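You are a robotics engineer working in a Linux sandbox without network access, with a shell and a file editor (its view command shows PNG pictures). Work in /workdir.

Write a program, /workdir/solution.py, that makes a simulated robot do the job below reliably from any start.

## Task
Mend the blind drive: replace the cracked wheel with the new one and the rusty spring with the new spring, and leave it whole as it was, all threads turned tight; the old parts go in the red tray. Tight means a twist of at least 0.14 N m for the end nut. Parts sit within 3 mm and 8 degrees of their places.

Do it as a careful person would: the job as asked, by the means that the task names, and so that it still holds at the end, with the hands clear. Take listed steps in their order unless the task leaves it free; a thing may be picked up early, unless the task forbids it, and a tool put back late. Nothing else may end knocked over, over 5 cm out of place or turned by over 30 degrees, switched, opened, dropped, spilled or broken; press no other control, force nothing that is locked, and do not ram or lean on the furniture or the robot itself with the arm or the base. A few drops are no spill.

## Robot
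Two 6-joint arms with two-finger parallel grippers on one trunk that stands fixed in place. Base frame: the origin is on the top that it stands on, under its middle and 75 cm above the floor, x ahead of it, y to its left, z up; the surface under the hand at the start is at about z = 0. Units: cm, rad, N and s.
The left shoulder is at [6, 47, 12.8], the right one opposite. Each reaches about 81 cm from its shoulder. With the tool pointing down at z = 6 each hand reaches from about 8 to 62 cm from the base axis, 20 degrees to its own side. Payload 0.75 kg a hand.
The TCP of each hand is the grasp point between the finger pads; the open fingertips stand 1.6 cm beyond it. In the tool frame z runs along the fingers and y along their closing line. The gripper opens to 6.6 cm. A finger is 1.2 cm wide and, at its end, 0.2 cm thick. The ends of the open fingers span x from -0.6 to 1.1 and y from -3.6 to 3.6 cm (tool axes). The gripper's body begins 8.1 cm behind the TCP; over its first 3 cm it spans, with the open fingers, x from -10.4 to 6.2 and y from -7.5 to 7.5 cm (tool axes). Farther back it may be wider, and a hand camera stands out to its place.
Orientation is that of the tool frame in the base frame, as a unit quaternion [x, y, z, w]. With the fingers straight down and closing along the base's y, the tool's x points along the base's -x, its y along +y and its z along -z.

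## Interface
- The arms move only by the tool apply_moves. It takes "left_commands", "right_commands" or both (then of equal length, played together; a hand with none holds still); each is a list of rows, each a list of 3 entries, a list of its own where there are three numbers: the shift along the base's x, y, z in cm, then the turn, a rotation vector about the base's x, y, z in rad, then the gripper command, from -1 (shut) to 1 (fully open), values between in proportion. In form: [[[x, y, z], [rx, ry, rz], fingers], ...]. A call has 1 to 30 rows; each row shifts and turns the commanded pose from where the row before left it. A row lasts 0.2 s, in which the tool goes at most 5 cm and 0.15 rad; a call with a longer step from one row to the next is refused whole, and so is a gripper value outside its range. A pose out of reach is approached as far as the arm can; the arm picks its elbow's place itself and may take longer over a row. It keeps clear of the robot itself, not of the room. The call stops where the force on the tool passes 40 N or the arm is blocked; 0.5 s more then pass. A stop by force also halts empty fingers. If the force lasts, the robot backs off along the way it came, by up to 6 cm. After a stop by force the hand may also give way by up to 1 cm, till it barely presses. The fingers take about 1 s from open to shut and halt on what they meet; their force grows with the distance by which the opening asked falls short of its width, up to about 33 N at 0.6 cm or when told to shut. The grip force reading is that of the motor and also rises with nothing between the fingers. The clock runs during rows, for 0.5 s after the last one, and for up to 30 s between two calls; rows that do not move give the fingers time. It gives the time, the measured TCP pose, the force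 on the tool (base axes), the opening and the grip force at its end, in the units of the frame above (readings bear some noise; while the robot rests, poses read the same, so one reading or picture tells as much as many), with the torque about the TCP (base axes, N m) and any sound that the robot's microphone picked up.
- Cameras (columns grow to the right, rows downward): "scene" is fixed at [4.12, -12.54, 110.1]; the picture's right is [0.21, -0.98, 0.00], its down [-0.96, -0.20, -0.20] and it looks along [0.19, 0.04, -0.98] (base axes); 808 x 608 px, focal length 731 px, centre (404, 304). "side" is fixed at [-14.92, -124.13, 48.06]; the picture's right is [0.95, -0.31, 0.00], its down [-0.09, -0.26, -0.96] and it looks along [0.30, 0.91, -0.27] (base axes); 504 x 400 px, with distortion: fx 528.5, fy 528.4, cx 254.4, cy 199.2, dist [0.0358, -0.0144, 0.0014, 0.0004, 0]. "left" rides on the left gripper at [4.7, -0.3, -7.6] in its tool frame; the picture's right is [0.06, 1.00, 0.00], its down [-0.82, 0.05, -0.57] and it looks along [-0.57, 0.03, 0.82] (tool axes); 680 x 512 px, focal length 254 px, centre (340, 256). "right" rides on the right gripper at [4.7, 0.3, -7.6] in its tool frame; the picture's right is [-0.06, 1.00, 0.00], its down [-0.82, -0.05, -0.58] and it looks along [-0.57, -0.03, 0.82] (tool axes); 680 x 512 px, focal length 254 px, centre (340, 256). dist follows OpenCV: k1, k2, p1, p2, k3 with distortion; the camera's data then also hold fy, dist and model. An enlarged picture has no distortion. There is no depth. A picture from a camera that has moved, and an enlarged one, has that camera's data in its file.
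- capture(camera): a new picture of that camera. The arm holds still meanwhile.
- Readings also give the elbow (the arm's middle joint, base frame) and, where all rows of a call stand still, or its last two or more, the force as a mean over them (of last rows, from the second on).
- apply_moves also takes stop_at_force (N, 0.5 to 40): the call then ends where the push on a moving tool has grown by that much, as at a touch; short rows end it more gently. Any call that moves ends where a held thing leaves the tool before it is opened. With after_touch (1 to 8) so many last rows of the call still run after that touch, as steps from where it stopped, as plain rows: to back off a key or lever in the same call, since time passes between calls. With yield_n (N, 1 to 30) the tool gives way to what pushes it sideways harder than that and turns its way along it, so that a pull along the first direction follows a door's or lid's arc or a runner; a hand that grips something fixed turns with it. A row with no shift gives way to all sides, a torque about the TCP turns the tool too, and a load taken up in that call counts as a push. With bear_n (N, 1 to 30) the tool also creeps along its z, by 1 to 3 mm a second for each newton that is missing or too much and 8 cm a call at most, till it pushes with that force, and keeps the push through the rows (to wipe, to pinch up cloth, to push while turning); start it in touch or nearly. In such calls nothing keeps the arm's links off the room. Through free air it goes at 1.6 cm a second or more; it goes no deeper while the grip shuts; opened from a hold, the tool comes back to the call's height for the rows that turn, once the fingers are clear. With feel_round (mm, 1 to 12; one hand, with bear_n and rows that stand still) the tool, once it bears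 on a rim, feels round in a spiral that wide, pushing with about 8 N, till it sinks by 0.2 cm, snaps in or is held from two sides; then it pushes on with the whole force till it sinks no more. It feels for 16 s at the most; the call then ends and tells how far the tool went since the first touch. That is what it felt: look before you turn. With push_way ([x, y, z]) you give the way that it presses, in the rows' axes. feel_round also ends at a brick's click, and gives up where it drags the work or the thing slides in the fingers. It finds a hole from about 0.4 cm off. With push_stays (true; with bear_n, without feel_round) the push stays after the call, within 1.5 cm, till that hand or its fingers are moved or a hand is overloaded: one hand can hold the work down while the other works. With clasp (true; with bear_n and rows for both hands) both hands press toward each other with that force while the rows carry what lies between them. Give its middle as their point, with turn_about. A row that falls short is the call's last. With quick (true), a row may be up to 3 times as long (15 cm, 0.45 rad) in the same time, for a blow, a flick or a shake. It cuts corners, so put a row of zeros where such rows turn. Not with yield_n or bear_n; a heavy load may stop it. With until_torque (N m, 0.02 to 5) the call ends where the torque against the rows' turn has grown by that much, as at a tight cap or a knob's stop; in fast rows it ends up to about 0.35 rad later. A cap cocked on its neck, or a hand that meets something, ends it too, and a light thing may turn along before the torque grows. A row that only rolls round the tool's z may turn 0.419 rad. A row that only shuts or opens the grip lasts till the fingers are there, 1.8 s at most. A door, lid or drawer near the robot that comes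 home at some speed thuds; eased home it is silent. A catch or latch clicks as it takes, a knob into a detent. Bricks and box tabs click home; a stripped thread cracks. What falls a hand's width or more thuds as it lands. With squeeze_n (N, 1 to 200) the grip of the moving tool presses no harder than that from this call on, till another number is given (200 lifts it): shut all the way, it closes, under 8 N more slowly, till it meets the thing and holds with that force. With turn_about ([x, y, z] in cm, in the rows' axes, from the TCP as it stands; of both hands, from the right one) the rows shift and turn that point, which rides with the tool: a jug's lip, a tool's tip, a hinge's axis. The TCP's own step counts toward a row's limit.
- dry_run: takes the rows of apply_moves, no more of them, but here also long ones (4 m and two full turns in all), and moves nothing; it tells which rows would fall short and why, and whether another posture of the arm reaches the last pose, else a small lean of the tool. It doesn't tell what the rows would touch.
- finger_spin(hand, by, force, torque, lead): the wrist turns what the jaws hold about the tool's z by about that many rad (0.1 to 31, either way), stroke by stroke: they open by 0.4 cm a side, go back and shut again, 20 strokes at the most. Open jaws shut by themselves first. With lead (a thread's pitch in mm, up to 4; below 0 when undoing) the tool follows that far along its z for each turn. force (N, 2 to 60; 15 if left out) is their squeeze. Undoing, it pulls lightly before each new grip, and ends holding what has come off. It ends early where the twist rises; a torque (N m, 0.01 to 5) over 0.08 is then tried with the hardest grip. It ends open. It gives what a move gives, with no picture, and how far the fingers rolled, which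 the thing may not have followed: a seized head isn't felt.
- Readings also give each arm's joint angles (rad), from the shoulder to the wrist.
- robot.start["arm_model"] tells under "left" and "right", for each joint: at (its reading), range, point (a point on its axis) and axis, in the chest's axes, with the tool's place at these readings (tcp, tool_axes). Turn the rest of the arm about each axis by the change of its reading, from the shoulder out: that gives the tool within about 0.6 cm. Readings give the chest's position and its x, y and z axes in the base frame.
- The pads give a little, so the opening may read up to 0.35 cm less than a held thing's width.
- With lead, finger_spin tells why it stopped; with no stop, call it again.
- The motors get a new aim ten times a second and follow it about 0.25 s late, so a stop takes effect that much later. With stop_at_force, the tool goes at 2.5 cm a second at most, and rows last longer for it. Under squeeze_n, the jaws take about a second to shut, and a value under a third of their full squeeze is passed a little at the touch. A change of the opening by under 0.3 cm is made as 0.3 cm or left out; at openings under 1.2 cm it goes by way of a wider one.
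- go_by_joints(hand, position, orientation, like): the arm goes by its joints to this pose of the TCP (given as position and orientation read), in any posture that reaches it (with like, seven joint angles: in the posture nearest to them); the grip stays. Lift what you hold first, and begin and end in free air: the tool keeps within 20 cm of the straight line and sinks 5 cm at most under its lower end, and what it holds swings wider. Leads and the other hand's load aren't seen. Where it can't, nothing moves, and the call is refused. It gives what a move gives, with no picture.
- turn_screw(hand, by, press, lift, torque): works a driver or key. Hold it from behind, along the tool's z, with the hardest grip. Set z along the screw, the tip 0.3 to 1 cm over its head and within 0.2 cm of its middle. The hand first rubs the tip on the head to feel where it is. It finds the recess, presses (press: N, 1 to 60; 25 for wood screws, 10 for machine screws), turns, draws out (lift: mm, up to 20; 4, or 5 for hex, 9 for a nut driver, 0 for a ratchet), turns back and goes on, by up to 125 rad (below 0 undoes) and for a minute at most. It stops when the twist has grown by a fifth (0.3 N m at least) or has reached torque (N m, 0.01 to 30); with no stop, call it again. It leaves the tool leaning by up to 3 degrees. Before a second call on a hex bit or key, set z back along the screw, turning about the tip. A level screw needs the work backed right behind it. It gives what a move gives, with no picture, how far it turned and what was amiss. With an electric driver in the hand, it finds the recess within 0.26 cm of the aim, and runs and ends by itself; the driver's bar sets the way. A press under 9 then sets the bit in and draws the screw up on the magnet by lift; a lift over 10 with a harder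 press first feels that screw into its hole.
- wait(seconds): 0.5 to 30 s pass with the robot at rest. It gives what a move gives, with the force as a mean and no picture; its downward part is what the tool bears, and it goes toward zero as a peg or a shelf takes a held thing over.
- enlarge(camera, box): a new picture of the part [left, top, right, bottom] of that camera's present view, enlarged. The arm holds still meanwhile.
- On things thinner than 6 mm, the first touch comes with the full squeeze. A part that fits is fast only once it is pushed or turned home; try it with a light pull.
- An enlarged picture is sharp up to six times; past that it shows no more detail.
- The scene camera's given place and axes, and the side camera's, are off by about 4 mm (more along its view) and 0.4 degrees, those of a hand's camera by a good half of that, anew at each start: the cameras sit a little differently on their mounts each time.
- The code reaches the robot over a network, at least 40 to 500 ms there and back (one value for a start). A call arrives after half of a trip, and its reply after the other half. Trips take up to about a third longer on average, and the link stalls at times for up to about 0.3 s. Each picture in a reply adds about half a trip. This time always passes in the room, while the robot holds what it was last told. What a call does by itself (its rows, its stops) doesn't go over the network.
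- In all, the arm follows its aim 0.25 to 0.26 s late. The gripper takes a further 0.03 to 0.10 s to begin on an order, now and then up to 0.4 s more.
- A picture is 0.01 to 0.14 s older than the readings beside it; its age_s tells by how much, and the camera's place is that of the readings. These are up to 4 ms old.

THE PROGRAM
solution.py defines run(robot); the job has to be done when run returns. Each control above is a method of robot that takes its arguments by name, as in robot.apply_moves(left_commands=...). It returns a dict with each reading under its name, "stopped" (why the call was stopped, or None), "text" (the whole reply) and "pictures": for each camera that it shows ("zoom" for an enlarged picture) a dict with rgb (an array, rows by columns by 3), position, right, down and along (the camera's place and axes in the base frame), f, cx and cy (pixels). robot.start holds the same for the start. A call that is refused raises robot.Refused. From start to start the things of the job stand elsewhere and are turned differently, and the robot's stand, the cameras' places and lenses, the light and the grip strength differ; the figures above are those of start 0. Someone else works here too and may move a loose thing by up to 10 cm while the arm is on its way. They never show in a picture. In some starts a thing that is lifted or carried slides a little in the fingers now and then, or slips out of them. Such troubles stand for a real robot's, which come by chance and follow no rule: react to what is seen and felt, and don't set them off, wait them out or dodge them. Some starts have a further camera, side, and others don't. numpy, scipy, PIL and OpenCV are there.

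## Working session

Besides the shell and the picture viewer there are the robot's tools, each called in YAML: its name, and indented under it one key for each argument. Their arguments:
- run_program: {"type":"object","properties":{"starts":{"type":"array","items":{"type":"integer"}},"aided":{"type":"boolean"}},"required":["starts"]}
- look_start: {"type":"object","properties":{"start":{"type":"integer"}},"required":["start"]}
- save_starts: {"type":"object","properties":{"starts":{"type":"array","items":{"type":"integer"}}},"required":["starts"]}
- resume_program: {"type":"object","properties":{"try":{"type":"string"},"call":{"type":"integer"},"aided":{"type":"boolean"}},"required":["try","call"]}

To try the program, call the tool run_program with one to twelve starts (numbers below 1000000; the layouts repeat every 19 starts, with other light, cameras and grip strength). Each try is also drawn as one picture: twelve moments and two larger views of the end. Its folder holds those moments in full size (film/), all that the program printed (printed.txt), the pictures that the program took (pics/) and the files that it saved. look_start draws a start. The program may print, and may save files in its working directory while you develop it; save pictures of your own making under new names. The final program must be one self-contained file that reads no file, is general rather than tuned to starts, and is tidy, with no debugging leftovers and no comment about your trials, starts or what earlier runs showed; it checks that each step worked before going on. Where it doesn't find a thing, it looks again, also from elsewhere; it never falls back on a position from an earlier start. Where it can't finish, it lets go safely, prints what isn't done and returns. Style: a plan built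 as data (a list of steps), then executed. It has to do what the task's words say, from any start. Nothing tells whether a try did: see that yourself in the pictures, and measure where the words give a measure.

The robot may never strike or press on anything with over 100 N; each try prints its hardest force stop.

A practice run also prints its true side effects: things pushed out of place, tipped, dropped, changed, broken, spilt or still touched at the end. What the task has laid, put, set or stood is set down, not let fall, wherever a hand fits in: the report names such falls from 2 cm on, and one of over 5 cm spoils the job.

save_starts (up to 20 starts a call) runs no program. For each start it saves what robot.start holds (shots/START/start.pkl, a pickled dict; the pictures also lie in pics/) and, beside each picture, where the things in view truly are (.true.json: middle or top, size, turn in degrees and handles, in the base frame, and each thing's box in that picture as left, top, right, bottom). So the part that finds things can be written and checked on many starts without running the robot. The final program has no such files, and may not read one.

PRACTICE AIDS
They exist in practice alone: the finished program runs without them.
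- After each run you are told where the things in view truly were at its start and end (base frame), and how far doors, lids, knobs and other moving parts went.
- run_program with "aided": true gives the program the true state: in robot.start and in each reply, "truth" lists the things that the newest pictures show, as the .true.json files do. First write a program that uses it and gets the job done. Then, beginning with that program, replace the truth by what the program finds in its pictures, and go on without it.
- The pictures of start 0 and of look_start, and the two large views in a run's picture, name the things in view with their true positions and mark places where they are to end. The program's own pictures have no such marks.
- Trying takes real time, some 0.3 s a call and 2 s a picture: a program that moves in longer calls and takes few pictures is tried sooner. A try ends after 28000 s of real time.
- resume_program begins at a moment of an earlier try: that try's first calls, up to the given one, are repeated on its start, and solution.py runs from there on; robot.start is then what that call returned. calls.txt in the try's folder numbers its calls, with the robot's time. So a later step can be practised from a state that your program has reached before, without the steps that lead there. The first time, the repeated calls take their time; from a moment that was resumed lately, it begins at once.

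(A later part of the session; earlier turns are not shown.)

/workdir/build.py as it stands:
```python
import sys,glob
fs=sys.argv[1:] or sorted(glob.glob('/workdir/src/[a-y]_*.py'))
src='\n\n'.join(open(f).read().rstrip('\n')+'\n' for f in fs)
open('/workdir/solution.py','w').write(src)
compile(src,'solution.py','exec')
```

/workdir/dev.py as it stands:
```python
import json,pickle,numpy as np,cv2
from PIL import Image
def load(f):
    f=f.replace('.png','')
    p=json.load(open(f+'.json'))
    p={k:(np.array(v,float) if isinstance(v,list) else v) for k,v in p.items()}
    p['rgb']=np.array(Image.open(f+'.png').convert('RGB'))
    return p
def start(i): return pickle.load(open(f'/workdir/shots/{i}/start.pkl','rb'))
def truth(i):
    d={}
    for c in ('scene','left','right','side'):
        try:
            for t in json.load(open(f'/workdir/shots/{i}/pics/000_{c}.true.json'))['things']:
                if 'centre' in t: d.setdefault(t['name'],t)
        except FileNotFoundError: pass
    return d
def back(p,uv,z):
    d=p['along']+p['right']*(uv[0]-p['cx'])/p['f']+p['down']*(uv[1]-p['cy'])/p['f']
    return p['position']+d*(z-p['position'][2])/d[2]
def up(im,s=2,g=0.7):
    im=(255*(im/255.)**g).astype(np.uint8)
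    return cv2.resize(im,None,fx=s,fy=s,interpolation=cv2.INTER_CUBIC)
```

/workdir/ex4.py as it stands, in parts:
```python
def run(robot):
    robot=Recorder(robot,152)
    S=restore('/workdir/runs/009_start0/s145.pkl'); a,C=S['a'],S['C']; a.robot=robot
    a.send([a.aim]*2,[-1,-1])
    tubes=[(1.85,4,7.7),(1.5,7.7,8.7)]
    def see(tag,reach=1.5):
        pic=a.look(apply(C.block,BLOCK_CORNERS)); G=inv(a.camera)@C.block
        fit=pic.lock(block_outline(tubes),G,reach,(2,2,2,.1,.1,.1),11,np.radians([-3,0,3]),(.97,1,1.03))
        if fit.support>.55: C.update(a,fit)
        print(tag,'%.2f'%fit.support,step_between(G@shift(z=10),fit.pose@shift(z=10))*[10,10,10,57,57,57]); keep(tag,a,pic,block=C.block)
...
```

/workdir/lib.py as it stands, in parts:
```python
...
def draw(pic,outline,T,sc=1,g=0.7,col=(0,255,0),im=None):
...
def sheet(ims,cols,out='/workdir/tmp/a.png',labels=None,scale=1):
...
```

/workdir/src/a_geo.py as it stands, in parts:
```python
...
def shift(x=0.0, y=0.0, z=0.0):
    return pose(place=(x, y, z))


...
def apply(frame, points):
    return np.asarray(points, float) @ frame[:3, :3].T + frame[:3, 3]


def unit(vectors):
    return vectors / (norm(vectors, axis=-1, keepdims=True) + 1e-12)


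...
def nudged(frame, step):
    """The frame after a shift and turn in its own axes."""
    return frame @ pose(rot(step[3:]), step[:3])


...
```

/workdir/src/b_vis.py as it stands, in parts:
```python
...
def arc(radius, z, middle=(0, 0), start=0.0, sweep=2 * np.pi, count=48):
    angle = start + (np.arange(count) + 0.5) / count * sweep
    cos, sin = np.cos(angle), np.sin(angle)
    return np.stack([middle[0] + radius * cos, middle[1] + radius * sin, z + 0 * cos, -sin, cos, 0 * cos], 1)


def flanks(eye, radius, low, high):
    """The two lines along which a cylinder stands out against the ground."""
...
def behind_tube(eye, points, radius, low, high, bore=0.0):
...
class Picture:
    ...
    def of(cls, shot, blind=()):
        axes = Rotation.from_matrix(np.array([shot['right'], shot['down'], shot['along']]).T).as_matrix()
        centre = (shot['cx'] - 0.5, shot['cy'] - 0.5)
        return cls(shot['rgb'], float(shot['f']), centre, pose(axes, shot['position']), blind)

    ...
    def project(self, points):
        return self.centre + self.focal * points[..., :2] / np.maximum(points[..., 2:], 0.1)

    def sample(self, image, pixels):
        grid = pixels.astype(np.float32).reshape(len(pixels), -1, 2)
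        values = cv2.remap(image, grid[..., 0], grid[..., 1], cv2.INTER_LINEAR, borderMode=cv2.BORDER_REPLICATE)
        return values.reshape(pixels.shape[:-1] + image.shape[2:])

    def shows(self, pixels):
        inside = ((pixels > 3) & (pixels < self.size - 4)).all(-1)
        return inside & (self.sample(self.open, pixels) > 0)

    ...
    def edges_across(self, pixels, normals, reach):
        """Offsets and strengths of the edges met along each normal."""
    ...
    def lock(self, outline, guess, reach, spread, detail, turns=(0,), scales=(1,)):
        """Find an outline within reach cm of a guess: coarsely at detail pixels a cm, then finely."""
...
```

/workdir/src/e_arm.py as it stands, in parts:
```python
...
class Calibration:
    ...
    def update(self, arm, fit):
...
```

```bash
cd /workdir && sed -i 's/Recorder(robot,152)/Recorder(robot,145)/' ex4.py && python3 build.py src/[a-e]_*.py devkit.py ex4.py; sed -n 143,147p runs/009_start0/calls.txt
```

```text
143 181.9 s apply_moves
144 183.2 s apply_moves
145 183.4 s enlarge
146 184.6 s apply_moves
147 185.9 s apply_moves
```

resume_program:
  try: "009_start0"
  call: 145

```text
start 0: the program ran to its end; ended at 364 s after 138 calls; force stops 0; side effects: none; picture: runs/010_start0/film.png
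truly, at the start (base frame, cm): blind bracket block middle [37.3, 15.5, 5.8], turned -89.0 degrees; chain guard middle [37.3, 15.5, 3.9], turned -89.0 degrees; new wheel middle [13.9, 19.0, 1.8], turned -159.0 degrees; new spring middle [26.2, -0.7, 1.5], turned 13.0 degrees; tube adapter middle [37.3, 15.5, 6.5], turned -89.0 degrees; brass collar middle [37.3, 15.5, 8.8], turned -89.0 degrees; end nut middle [37.3, 15.5, 10.0], turned -89.0 degrees; cracked wheel middle [37.3, 15.5, 4.7], turned -89.0 degrees; red tray top [19.6, -28.3, 1.0], turned -93.0 degrees; square bowl middle [48.3, 55.8, 17.1], turned -68.0 degrees; square bowl middle [54.0, -44.1, 2.2], turned -82.0 degrees; wire rack middle [52.0, 63.8, 8.6], turned -80.0 degrees; square bowl middle [45.4, 68.5, 17.2], turned -86.0 degrees; red tray middle [19.6, -28.3, 1.7], turned -93.0 degrees; square bowl middle [54.8, 69.9, 17.1], turned -71.0 degrees
truly, at the end (base frame, cm): blind bracket block middle [37.0, 15.8, 5.8], turned -89.0 degrees; chain guard middle [37.0, 15.8, 3.9], turned -88.0 degrees; new wheel middle [13.8, 19.0, 1.8], turned -159.0 degrees; new spring middle [26.1, -0.7, 1.5], turned 13.0 degrees; tube adapter middle [22.6, 8.6, 2.4], turned -89.0 degrees; brass collar middle [23.7, 17.6, 1.1], turned -83.0 degrees; end nut middle [23.8, 26.6, 1.3], turned -91.0 degrees; cracked wheel middle [33.8, 27.3, 1.9], turned -89.0 degrees; rusty spring middle [32.5, 0.3, 1.5], turned -89.0 degrees; red tray top [19.6, -28.3, 1.0], turned -93.0 degrees; green work board middle [28.2, -0.7, 0.3], turned -93.0 degrees; square bowl middle [54.0, -44.1, 2.2], turned -82.0 degrees; blind drive leaflet middle [57.4, -1.2, 13.3], turned -89.0 degrees; red tray middle [19.6, -28.3, 1.7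], turned -93.0 degrees; square bowl middle [48.3, 55.8, 17.1], turned -68.0 degrees

  go [-2.2  -0.19 -1.85  0.1   0.02 -0.28]
  go [ 0.96 -1.    1.05 -0.37  0.01 -0.06]
  go [ 0.81 -0.61  0.15 -0.39  0.05 -0.01]
  go [ 0.7  -0.71  2.35 -0.39  0.05 -0.02]
  go [ 0.69 -0.61  5.26 -0.39  0.05 -0.02]
 set at [22.09  8.98  0.71]
  go [ 1.34 -0.26  1.66 -0.21 -0.13  0.08]
  go [ 0.76  0.36  0.2  -0.07 -0.14  0.12]
  go [ 0.23 -0.66  0.98  0.05  0.1   0.09]
  go [-1.    1.23 -1.82  0.21  0.35 -0.26]
spring above 0.95 [ 0.47 -0.06 -0.4  -0.    0.02 -0.07]
  go [ 1.29 -0.38  2.   -0.03 -0.05 -0.02]
  go [-0.93  0.21 -0.61 -0.19 -0.11 -0.21]
  go [-1.9   1.42 -2.92  0.48  0.47 -0.27]
  go [ 0.73 -0.86 -0.18 -0.11 -0.21  0.05]
spring opening 1.71
  go [ 0.37 -0.34 -1.43  0.16  0.32  0.28]
  go [ 0.82 -1.   -1.1  -0.04  0.07  0.15]
  go [ 1.06 -0.16 -1.01  0.36  0.24  0.06]
  go [0.91 0.   0.02 0.18 0.09 0.07]
  go [ 0.73  0.23 -0.09  0.19  0.07  0.07]
spring lifted 0.91 [-0.03  0.02  0.23 -0.02  0.01  0.02]
  go [-1.15 -0.85  1.77 -0.25 -0.09  0.11]
  go [-0.25 -0.04 -0.94 -0.04 -0.16 -0.04]
  go [ 0.41  0.38 -0.96  0.3  -0.04  0.05]
  go [ 0.51  0.48  2.04  0.3  -0.04  0.05]
  go [ 1.61 -1.35  4.77 -0.39 -0.24  0.02]
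 set at [32.08  0.89  0.6 ]
  go [ 0.3   1.82 -6.03  0.69  0.47  0.31]
  go [0.88 0.72 0.03 0.28 0.06 0.05]
  go [ 0.45  0.78  1.15 -0.18 -0.07  0.26]
  go [ 1.14  0.13  0.37 -0.16 -0.25 -0.01]
wheel above 0.97 [ 0.18 -0.05 -0.08 -0.02 -0.01 -0.  ]
  go [ 0.99 -0.45  0.28  0.15 -0.01 -0.  ]
  go [-0.62 -0.46  1.23 -0.12 -0.09  0.08]
  go [-0.3  -0.24  0.3  -0.27 -0.15 -0.12]
  go [ 0.72 -0.17  0.2  -0.28 -0.13 -0.15]
wheel opening 2.7
  go [ 0.69 -0.44  0.79  0.11  0.03 -0.02]
  go [ 0.85 -0.38  0.85  0.03 -0.13  0.2 ]
  go [ 1.08 -0.42  0.47  0.21  0.04  0.2 ]
  go [-0.04  0.47  0.33  0.14 -0.01  0.19]
  go [-0.4   0.94  0.19  0.07 -0.04  0.07]
  go [-0.67  1.16  0.39  0.08 -0.06  0.08]
wheel lifted 0.66 [-0.37  0.09  0.37 -0.05 -0.11  0.  ]
  go [-0.16  0.46  0.4   0.14  0.08 -0.11]
  go [-0.27 -0.7   0.12 -0.31 -0.08  0.17]
  go [ 0.76  0.22 -0.18  0.   -0.07  0.24]
  go [ 0.61 -0.6   1.79 -0.12  0.06  0.23]
  go [ 1.23 -0.92  4.48 -0.13 -0.16 -0.23]
 set at [33.03 27.92  0.54]
  go [ 1.83 -1.48  2.54 -0.25 -0.19 -0.1 ]
  go [-2.06 -0.41  1.21 -0.02 -0.19  0.2 ]
  go [ 1.4  -0.95 -2.28  0.08  0.3   0.12]
  go [ 0.09  1.78 -1.99  0.33  0.22 -0.03]
bare 0.92 [-0.01 -0.26 -0.    0.01  0.01 -0.04]
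  go [ 2.58 -1.62  2.43 -0.04 -0.14  0.18]
bare side 0.86 [ 0.99 -0.03  0.1   0.16 -0.05 -0.09]
  go [-0.45  1.47 -2.05  0.02  0.02  0.  ]
```

```bash
cd /workdir && cut -c1-150 runs/010_start0/printed.txt | sed 's/  */ /g' | awk '/^ go/{printf "%s %s %s %s|",$2,$3,$4,$5; next}{print "\n"$0}' | head -100; ls runs/010_start0 | grep '^s'
```

```text
nut opening 2.76
[ 0.63 -0.57 -1.47|[-0.27 0.16 -1.42 -0.03|[-0.77 -0.69 0.72 0.06|
nut lifted 0.85 [-0.29 0.28 0.48 -0.15 -0.03 -0.04]
[-0.68 -1.87 2.05 -0.17|[-0.61 0.7 0.26 0.06|[-0.31 0.39 0.26 0.03|[ 0.2 0.26 2.63|[ 0.2 0.16 5.43|
 set at [23.15 27.09 0.35]
[ 1.03 -0.16 1.1|[ 1.97 1.03 0.09|[-1.74 0.09 -0.9 -0.09|[ 1.82 0.21 -2.4|
collar above 0.98 [ 0.23 0.23 -0.13 -0.06 -0.02 -0.04]
[-0.61 -0.43 -1.79 0.03|[-0.15 -0.2 0.11 0.|[ 0.68 0.58 -0.86|[ 0.23 0.76 -0.09|
collar opening 2.49
[-0.18 0.2 -2.36 0.11|[-0.25 0.36 -2.56 0.14|[-0.58 0.83 -1.89 0.07|[-0.56 0.65 -2.52 -0.03|
collar lifted 0.89 [-0.17 0.12 0.13 -0.08 0.04 0.05]
[-0.3 -2.8 3.07 -0.3|[ 0.35 0.63 -0.43|[-0.21 1.54 -0.7 0.41|[0.24 0.61 1.94 0.18|[ 0.63 -0.32 4.16|
 set at [23.06 18.02 0.55]
[ 0.02 -0.19 0.95|[ 0.48 -0.16 1.16|[-0.07 2.42 -1.61 0.05|[ 0.19 -0.56 -1.24|
adapter above 0.99 [ 0.3 0.03 -0.07 -0.01 -0.05 -0.06]
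[-0.46 0.3 -0.38 0.11|[ 0.24 -0.26 0.21|[ 0.63 -0.52 0.32|[-0.32 0.47 -0.15 0.16|
adapter opening 3.51
[-0.32 0.05 -2.96 0.19|[ 0.47 -0.69 -2.36|[ 0.48 -0.1 -2.26|[ 0.54 -0.03 -0.9|[ 0.18 -0.3 -1.4|[ 0.18 -0.2 -1.33|
adapter lifted 0.72 [-0.52 0.27 0.17 -0.13 0.03 0.07]
[-2.2 -0.19 -1.85 0.1|[ 0.96 -1. 1.05|[ 0.81 -0.61 0.15|[ 0.7 -0.71 2.35|[ 0.69 -0.61 5.26|
 set at [22.09 8.98 0.71]
[ 1.34 -0.26 1.66|[ 0.76 0.36 0.2|[ 0.23 -0.66 0.98|[-1. 1.23 -1.82 0.21|
spring above 0.95 [ 0.47 -0.06 -0.4 -0. 0.02 -0.07]
[ 1.29 -0.38 2.|[-0.93 0.21 -0.61 -0.19|[-1.9 1.42 -2.92 0.48|[ 0.73 -0.86 -0.18|
spring opening 1.71
[ 0.37 -0.34 -1.43|[ 0.82 -1. -1.1|[ 1.06 -0.16 -1.01|[0.91 0. 0.02 0.18|[ 0.73 0.23 -0.09|
spring lifted 0.91 [-0.03 0.02 0.23 -0.02 0.01 0.02]
[-1.15 -0.85 1.77 -0.25|[-0.25 -0.04 -0.94 -0.04|[ 0.41 0.38 -0.96|[ 0.51 0.48 2.04|[ 1.61 -1.35 4.77|
 set at [32.08 0.89 0.6 ]
[ 0.3 1.82 -6.03|[0.88 0.72 0.03 0.28|[ 0.45 0.78 1.15|[ 1.14 0.13 0.37|
wheel above 0.97 [ 0.18 -0.05 -0.08 -0.02 -0.01 -0. ]
[ 0.99 -0.45 0.28|[-0.62 -0.46 1.23 -0.12|[-0.3 -0.24 0.3 -0.27|[ 0.72 -0.17 0.2|
wheel opening 2.7
[ 0.69 -0.44 0.79|[ 0.85 -0.38 0.85|[ 1.08 -0.42 0.47|[-0.04 0.47 0.33 0.14|[-0.4 0.94 0.19 0.07|[-0.67 1.16 0.39 0.08|
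wheel lifted 0.66 [-0.37 0.09 0.37 -0.05 -0.11 0. ]
[-0.16 0.46 0.4 0.14|[-0.27 -0.7 0.12 -0.31|[ 0.76 0.22 -0.18|[ 0.61 -0.6 1.79|[ 1.23 -0.92 4.48|
 set at [33.03 27.92 0.54]
[ 1.83 -1.48 2.54|[-2.06 -0.41 1.21 -0.02|[ 1.4 -0.95 -2.28|[ 0.09 1.78 -1.99|
bare 0.92 [-0.01 -0.26 -0. 0.01 0.01 -0.04]
[ 2.58 -1.62 2.43|
bare side 0.86 [ 0.99 -0.03 0.1 0.16 -0.05 -0.09]
[-0.45 1.47 -2.05 0.02|s146.pkl
s172.pkl
s199.pkl
s228.pkl
s256.pkl
s283.pkl
solution.py
```

```bash
cd /workdir && cat >> lib.py <<'E'
def views(run):
    out=[]
    for f in sorted(glob.glob(f'/workdir/runs/{run}/v*.pkl')):
        d=pickle.load(open(f,'rb')); d['pic']=Picture(d['rgb'],d['focal'],d['centre'],d['told'],d['blind']); d['file']=f[-7:-4]; out.append(d)
    return out
def g7(im): return (255*(im/255.)**.7).astype(np.uint8)
E
python3 -c "
from lib import *
V=views('010_start0'); print([(v['file'],v['tag'],round(v['focal']/254,1),v['rgb'].shape[:2]) for v in V])
S=[v for v in V if v['tag'].split()[0] in('nut','collar','adapter') and v['tag'].split()[1] in('held','parked','on','lifted')]
sheet([g7(v['rgb']) for v in S],4,labels=[v['tag'] for v in S],scale=.7)
S=[v for v in V if v['tag'].split()[0] in('spring','wheel','pin','bare') and v['tag'].split()[-1] in('held','parked','pin','lifted','side','bare')]
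sheet([g7(v['rgb']) for v in S],4,'tmp/b.png',labels=[v['tag'] for v in S],scale=.7)
"
```

```text
[('001', 'nut lifted', 2.9, (512, 680)), ('002', 'nut held', 4.6, (512, 680)), ('003', 'nut parked', 4.7, (512, 680)), ('004', 'nut far', 5.7, (512, 680)), ('005', 'collar above', 2.8, (512, 680)), ('006', 'collar on pin', 6.0, (512, 680)), ('007', 'collar lifted', 2.9, (512, 680)), ('008', 'collar held', 6.0, (512, 680)), ('009', 'collar parked', 6.0, (512, 680)), ('010', 'collar far', 6.0, (512, 680)), ('011', 'adapter above', 2.8, (512, 680)), ('012', 'adapter on pin', 4.7, (512, 680)), ('013', 'adapter lifted', 3.2, (512, 680)), ('014', 'adapter held', 4.1, (512, 680)), ('015', 'adapter parked', 4.5, (512, 680)), ('016', 'adapter far', 5.5, (512, 680)), ('017', 'spring above', 2.9, (512, 680)), ('018', 'spring on pin', 6.0, (512, 680)), ('019', 'spring lifted', 2.9, (512, 680)), ('020', 'spring held', 6.0, (512, 680)), ('021', 'spring parked', 6.0, (512, 680)), ('022', 'spring far', 6.0, (512, 680)), ('023', 'wheel above', 2.9, (512, 680)), ('024', 'wheel on pin', 4.1, (512, 680)), ('025', 'wheel lifted', 3.0, (512, 680)), ('026', 'wheel held', 3.6, (512, 680)), ('027', 'wheel parked', 3.9, (512, 680)), ('028', 'wheel far', 5.0, (512, 680)), ('029', 'bare', 2.8, (512, 680)), ('030', 'pin', 6.0, (512, 680)), ('031', 'pin side', 5.8, (512, 680)), ('032', 'bare side', 2.4, (512, 680))]
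```

View /workdir/tmp/a.png

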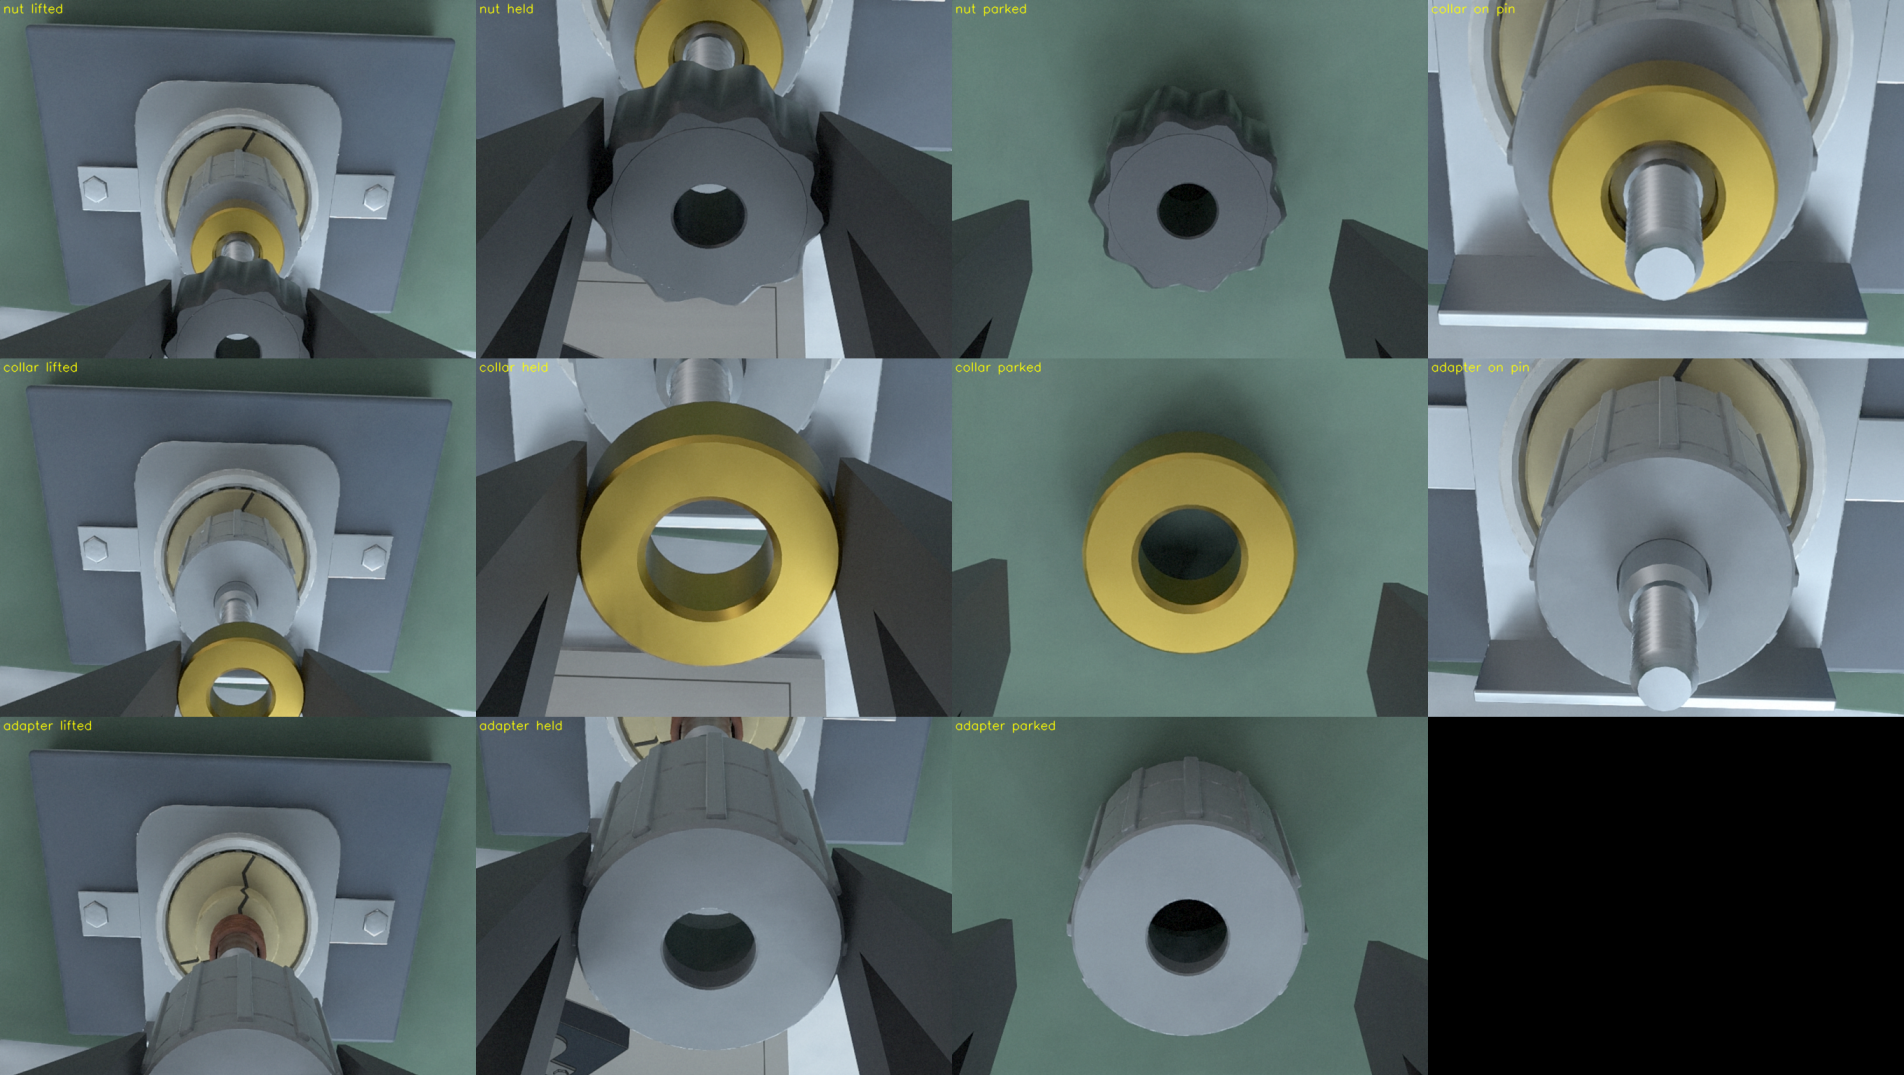

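View /workdir/tmp/b.png

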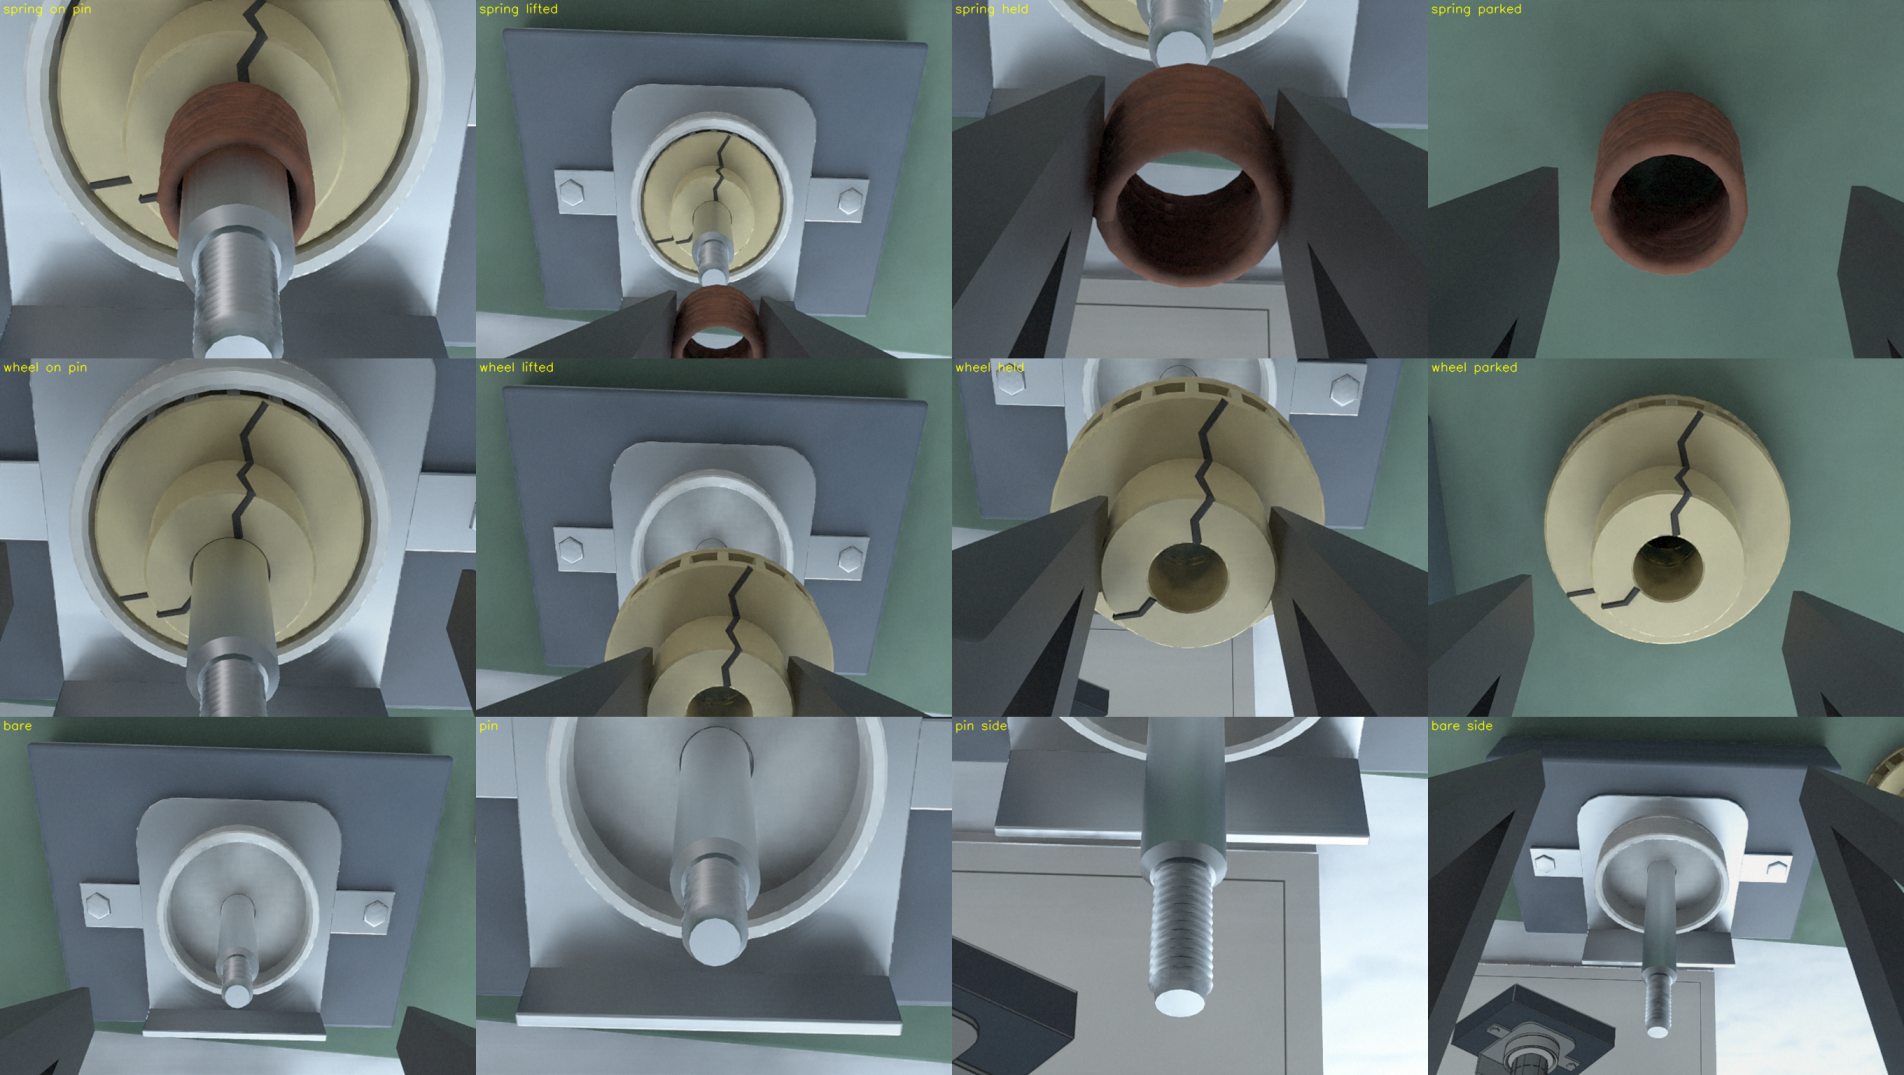

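```bash
cd /workdir && cat > tmp/t7.py <<'E'
import sys; sys.path.insert(0,'/workdir')
from lib import *
from scipy.optimize import least_squares
V=views('010_start0'); V9=views('009_start0')
def lobed(r,z,a,a2=0):
    t=(np.arange(120)+.5)/120*2*np.pi; R=r+a*np.cos(10*t)+a2*np.cos(20*t); dR=-10*a*np.sin(10*t)-20*a2*np.sin(20*t); c,s=np.cos(t),np.sin(t)
    return np.c_[R*c,R*s,z+0*t,unit(np.c_[dR*c-R*s,dR*s+R*c]),0*t]
M=dict(
 nut=dict(c=[[.43,1.4]],l=[[1.33,1.4,.07,0],[1.35,0.03,.08,0]],solids=[(1.25,0,1.4,.43)],fl=[]),
 collar=dict(c=[[1.24,.9],[1.3,.83],[.72,.9],[.64,.82],[1.3,.06],[.64,.06]],solids=[(1.28,0.06,.82,.64)],fl=[(1.3,.1,.8)]),
 adapter=dict(c=[[1.67,3.5],[.63,3.5],[1.7,0]],solids=[(1.66,0,3.5)],fl=[]),
 spring=dict(c=[[.9,1.68],[.7,1.7],[.9,.1]],solids=[(.88,.1,1.68,.7)],fl=[(.9,.2,1.6)]),
 wheel=dict(c=[[1.28,2.6],[.63,2.6],[2.39,1.0],[2.39,0.03],[1.3,1.0]],solids=[(1.28,1,2.6),(2.38,0,1.)],fl=[(1.3,1.1,2.5)]))
Z0=dict(nut=8.7,collar=7.7,adapter=4.2,spring=5.4,wheel=2.8)
def edges(m,eye):
    return np.vstack([arc(*c,count=60) for c in m['c']]+[lobed(*l) for l in m.get('l',[])]+[flanks(eye,*f) for f in m['fl']])
def vis(m,eye,E,pin):
    h=np.zeros(len(E),bool)
    for s in m['solids']+pin: h|=behind_tube(eye,E[:,:3],*s)
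    return ~h
ims=[];lab=[]
for name,m in M.items():
    W=[]
    for v in V:
        if v['tag'].split()[0]==name and 'part' in v: W.append([v,v['part'],v['tag'].split()[1]])
    if name=='nut': W+=[[v,v['block']@shift(z=8.7),'on'] for v in V9[1:5]]
    for w in W:
        v,T,kind=w; pin=[(.6,0,8.4-Z0[name]),(.42,0,10.3-Z0[name])] if kind=='on' else []
        if kind=='on' and name=='wheel': pin.append((2.85,-1,1.15,2.5))
        out=lambda eye,pin=pin:(lambda E:E[vis(m,eye,E,pin)])(edges(m,eye))
        f=v['pic'].lock(out,inv(v['camera'])@T,.5,(.5,.5,.5,.02,.02,.3 if name=='nut' else .001),30,np.arange(8)*np.pi/40 if name=='nut' else (0,),(.98,1,1.02))
        w+=[f.pose,out,pin,f]
    for it in range(4):
        obs=[]
        for v,T,kind,P,out,pin,f in W:
            eye=inv(P)[:3,3]; E=edges(m,eye); pic=v['pic']; pts=apply(P,E[:,:3]); px=pic.project(pts); al=unit(pic.project(pts+1e-3*E[:,3:]@P[:3,:3].T)-px); n=al[:,::-1]*[-1,1]
            R=[6,5,3,3][it]; o,s=pic.edges_across(px,n,R+1); b=(np.sqrt(np.minimum(s,25))*np.exp(-.5*(o/R)**2)).argmax(1); i=np.arange(len(E)); ok=vis(m,eye,E,pin)&pic.shows(px)&(s[i,b]>1.5)
            obs.append((ok,px+n*o[i,b][:,None],n,eye))
        x0=np.concatenate([np.ravel(m['c']),np.ravel(m.get('l',[]))]); k=len(x0); nc=2*len(m['c'])
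        def mk(x): return dict(m,c=x[:nc].reshape(-1,2).tolist(),l=x[nc:k].reshape(-1,4).tolist())
        def res(x):
            r=[(x[:k]-x0)*10,[(x[1]-x0[1])*300]]
            for j,(w,(ok,uv,n,eye)) in enumerate(zip(W,obs)):
                P=nudged(w[3],x[k+6*j:k+6*j+6]); E=edges(mk(x),eye); d=((w[0]['pic'].project(apply(P,E[ok,:3]))-uv[ok])*n[ok]).sum(1)
                r.append(.5*np.sign(d)*np.sqrt(np.log1p(d**2))); Tw=w[0]['camera']@P; r.append([x[k+6*j+5]*10])
                if w[2]=='on': r.append([(Tw[2,3]-w[1][2,3])/.01,Tw[0,2]/.003,Tw[1,2]/.003])
                elif w[2]!='held': r.append([(Tw[2,3]-.6)/.05,Tw[0,2]/.005,Tw[1,2]/.005])
            return np.concatenate(r)
        x=least_squares(res,np.r_[x0,np.zeros(6*len(W))],max_nfev=15).x; m.update(mk(x))
        for j,w in enumerate(W): w[3]=nudged(w[3],x[k+6*j:k+6*j+6])
    print(name,np.round(m['c'],3).tolist(),np.round(m['l'],3).tolist())
    for v,T,kind,P,out,pin,f in W:
        f=v['pic'].lock(out,inv(v['camera'])@T,.5,(.5,.5,.5,.05,.05,.3 if name=='nut' else .001),30,np.arange(8)*np.pi/40 if name=='nut' else (0,),(.98,1,1.02))
        Tw=v['camera']@f.pose; print('  ',kind,'%.2f'%f.support,(Tw[:3,3]-T[:3,3]).round(2),'z %.2f'%Tw[2,3],np.degrees(Tw[:2,2]).round(1))
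        if kind in('held','parked'): ims.append(draw(v['pic'],out,f.pose)); lab.append(v['tag'])
sheet(ims,4,labels=lab,scale=.65)
E
python3 tmp/t7.py
```

```text
nut [[0.429, 1.399]] [[1.313, 1.415, 0.075, 0.001], [1.408, 0.085, 0.08, -0.001]]
   held 0.90 [-0.1  -0.04  0.16] z 12.92 [-0.5  0. ]
   parked 0.83 [-0.07  0.    0.24] z 0.59 [-0. -0.]
   far 0.87 [-0.05 -0.04  0.32] z 0.67 [-0.1  0. ]
   on 0.76 [-0.05 -0.02  0.18] z 9.48 [-0.8 -0.3]
   on 0.82 [-0.02  0.   -0.04] z 9.26 [ 0.3 -1. ]
   on 0.84 [-0.01  0.   -0.09] z 9.21 [-0.7  0.3]
   on 0.78 [-0.01 -0.   -0.09] z 9.21 [-0.4  0.2]
collar [[1.254, 0.899], [1.299, 0.823], [0.706, 0.89], [0.626, 0.805], [1.298, 0.027], [0.625, 0.074]] []
   on 0.90 [-0.01 -0.05 -0.08] z 8.22 [ 0.1 -0.1]
   held 0.98 [-0.02 -0.02 -0.08] z 12.98 [-0.2 -0.2]
   parked 0.95 [0.03 0.03 0.04] z 0.59 [0.  0.1]
   far 0.91 [0.06 0.01 0.03] z 0.58 [-0.2  0.1]
adapter [[1.768, 3.5], [0.647, 3.498], [1.809, -0.023]] []
   on 0.69 [ 0.02 -0.04 -0.1 ] z 4.70 [0.1 0.3]
   held 0.70 [ 0.02  0.   -0.12] z 13.63 [ 0.2 -0.5]
   parked 0.76 [ 0.06  0.01 -0.12] z 0.59 [-0.   0.2]
   far 0.75 [ 0.12 -0.01 -0.08] z 0.63 [-0.1  0.2]
spring [[0.877, 1.678], [0.677, 1.772], [0.882, 0.361]] []
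   on 0.66 [-0.03 -0.03 -0.15] z 5.85 [0.  0.1]
   held 0.66 [-0.02  0.01 -0.13] z 12.88 [ 0.4 -0.1]
   parked 0.72 [ 0.01  0.02 -0.12] z 0.49 [0.2 0.3]
   far 0.76 [ 0.04  0.01 -0.09] z 0.51 [0.5 0.3]
wheel [[1.347, 2.6], [0.633, 2.606], [2.397, 1.003], [2.396, 0.054], [1.396, 1.135]] []
   on 0.71 [-0.03 -0.06 -0.  ] z 3.40 [-0.2 -0. ]
   held 0.76 [-0.04  0.02 -0.03] z 12.39 [-0.3 -0.2]
   parked 0.81 [-0.05  0.1   0.05] z 0.59 [-0.1 -0. ]
   far 0.79 [-0.01  0.09  0.1 ] z 0.65 [-0.4 -0.1]
```

View /workdir/tmp/a.png

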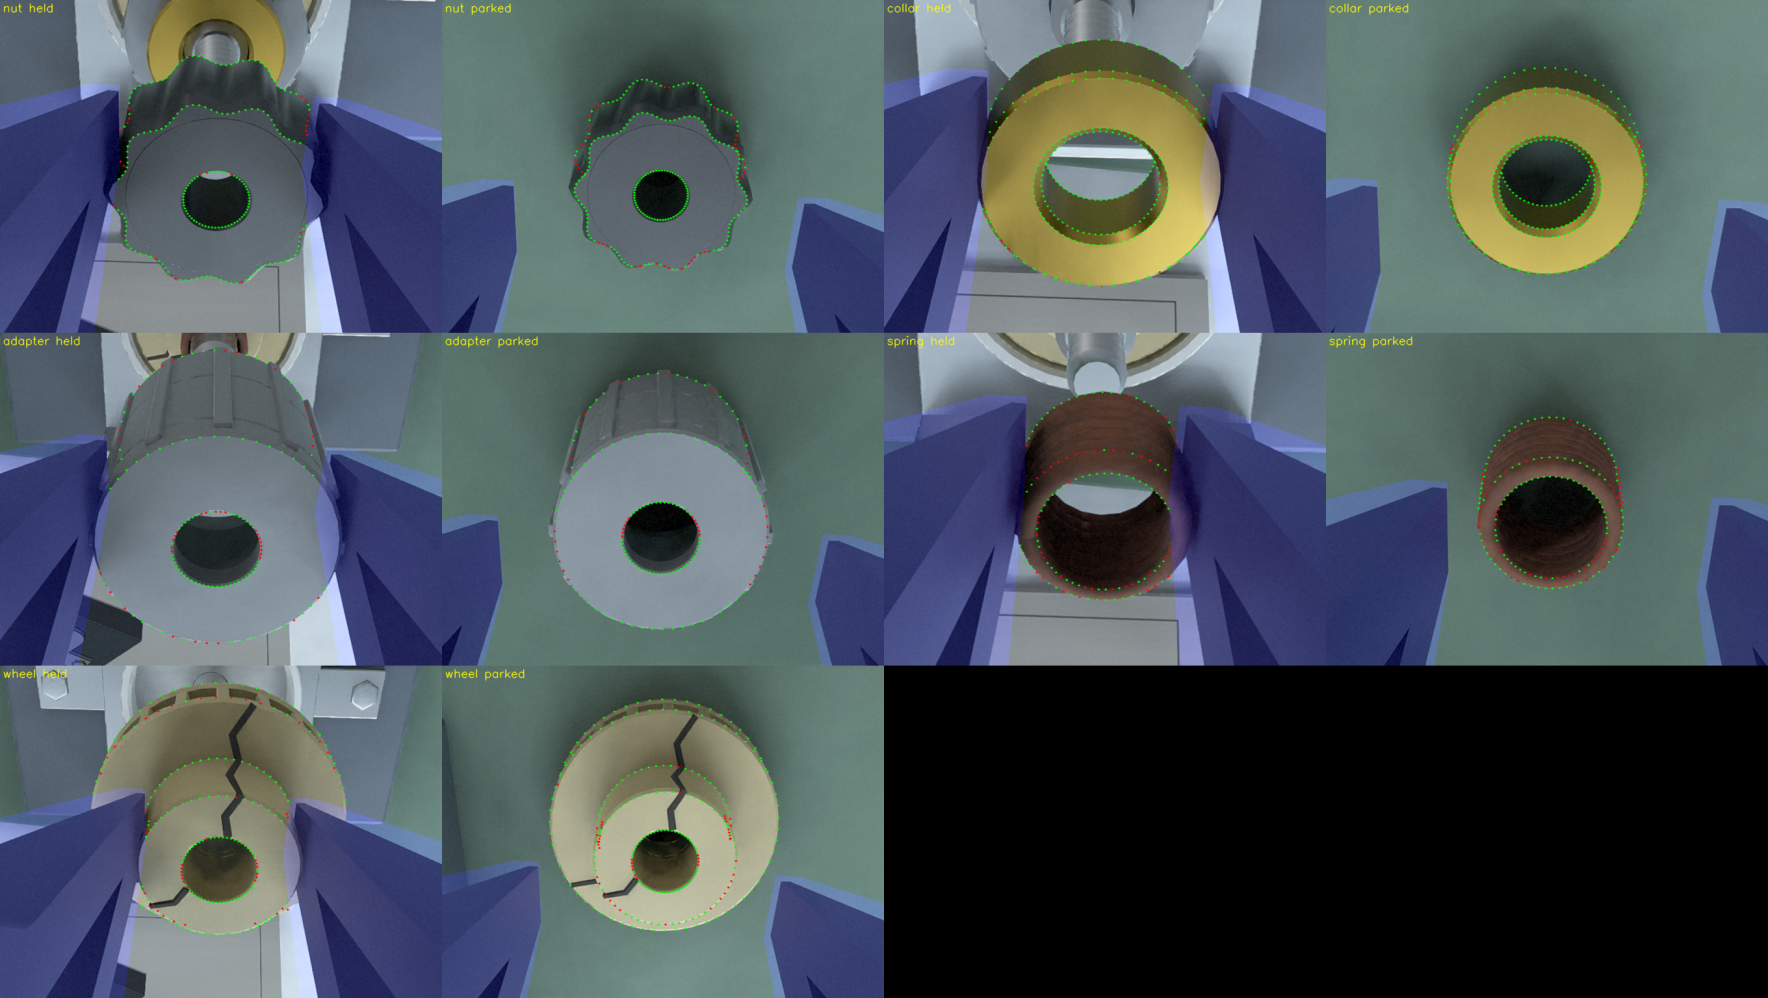

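```bash
cd /workdir && python3 -c "
from lib import *
print(truth(0)['red tray'],truth(0)['tube adapter'])
ims=[]
for i in range(19):
    t=truth(i); s=start(i); g=lambda n:np.round(t[n]['centre'][:2]).astype(int).tolist() if n in t else None
    p=Picture.of(s['pictures']['scene'])
    X,Y=np.meshgrid(np.arange(58,0,-.25),np.arange(52,-48,-.25),indexing='ij'); px=p.project(apply(inv(p.told),np.dstack([X,Y,0*X+.6]))); o=p.sample(p.rgb,px); ims.append(g7(o))
    G=(o[...,1]>1.2*o[...,0].astype(int))&(o[...,1]>o[...,2])
    print(i,g('blind bracket block'),g('new wheel'),g('new spring'),g('red tray'),np.median(o[G],0),np.median(o[-45:-25,130:170].reshape(-1,3),0),s['left_position'],s['right_position'])
sheet(ims,4,labels=list(range(19)))
" | sed 's/  */ /g'
```

```text
{'name': 'red tray', 'centre': [19.6, -28.3, 1.7], 'size': [13.0, 10.0, 2.2], 'yaw': -93.0, 'tilt': 0, 'foot_top_z': [0.6, 2.8], 'box': [475, 333, 576, 420]} {'name': 'tube adapter', 'centre': [37.3, 15.5, 6.5], 'size': [3.6, 3.6, 3.6], 'yaw': -89.0, 'tilt': 0, 'foot_top_z': [4.8, 8.3], 'box': [246, 181, 275, 210]}
0 [37, 16] [14, 19] [26, -1] [20, -28] [58. 82. 75.] [129. 147. 165.] [37.95, 36.64, 23.38] [39.52, -46.98, 20.26]
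1 [33, 9] [27, 41] [30, 20] [27, -12] [52. 76. 72.] [123. 141. 162.] [38.92, 32.7, 26.85] [34.93, -4.67, 23.18]
2 [36, 12] [24, 36] [37, 26] [24, -17] [60. 89. 86.] [144. 167. 194.] [31.17, 28.02, 31.61] [28.46, -3.02, 23.17]
3 [25, -4] [11, 22] [29, 20] [20, -27] [53. 78. 72.] [127.5 149. 167. ] [27.29, 9.48, 27.94] [33.82, -24.51, 27.27]
4 [26, -6] [24, 24] [31, 23] [24, -24] [54. 77. 74.] [127. 144. 166.] [34.87, 5.27, 23.14] [37.13, -26.75, 23.39]
5 [28, -4] [24, 21] [30, 19] [22, -31] [52. 77. 71.] [124. 145. 161.] [33.92, 9.94, 23.2] [31.27, -16.24, 23.35]
6 [31, 7] [24, 29] [36, 26] [28, -24] [57. 82. 76.] [135. 154. 172.] [28.69, 20.78, 28.1] [34.36, -7.46, 23.2]
7 [34, 10] [12, 28] [34, 29] [25, -19] [58. 85. 78.] [128. 150. 167.] [38.54, 31.87, 26.73] [34.52, -6.4, 23.14]
8 [28, 6] [23, 31] [37, 26] [27, -20] [54. 81. 75.] [123. 147. 164.] [39.31, 30.62, 23.34] [34.26, -8.02, 23.2]
9 [37, 5] [18, 25] [34, 26] [25, -22] [57. 82. 74.] [134. 152. 167.] [31.99, 15.04, 23.27] [34.17, -8.08, 23.16]
10 [24, -9] [16, 21] [35, 18] [23, -28] [56. 78. 69.] [127. 141. 153.] [28.64, 2.83, 23.17] [30.14, -29.07, 33.45]
11 [38, 9] [18, 21] [34, 20] [28, -23] [57. 83. 77.] [130. 151. 170.] [30.95, 17.05, 23.34] [33.63, -10.29, 23.22]
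12 [30, -4] [18, 25] [36, 25] [24, -24] [62. 88. 79.] [138. 157. 173.] [34.64, 6.51, 23.13] [35.37, -22.16, 23.36]
13 [28, 2] [14, 24] [35, 19] [19, -24] [62. 89. 80.] [143. 163. 178.] [30.56, 17.83, 23.33] [33.29, -11.57, 26.82]
14 [29, 0] [15, 21] [36, 18] [23, -28] [55. 82. 77.] [125. 149. 169.] [32.77, 13.08, 23.23] [31.07, -16.73, 28.39]
15 [33, 4] [19, 26] [28, 21] [19, -26] [57. 80. 74.] [128. 145. 164.] [30.92, 17.18, 23.35] [32.77, -12.98, 23.33]
16 [37, 16] [24, 24] [33, 6] [18, -28] [48. 68. 63.] [112. 127. 143.] [27.42, 22.51, 30.83] [28.79, -0.37, 23.16]
17 [27, 8] [22, 25] [32, 26] [27, -24] [49. 73. 69.] [118. 139. 160.] [33.11, 25.51, 23.43] [27.91, -6.9, 25.34]
18 [28, 4] [18, 27] [38, 9] [26, -20] [55. 80. 74.] [126. 146. 162.] [33.28, 25.28, 23.4] [33.69, -9.99, 23.24]
```

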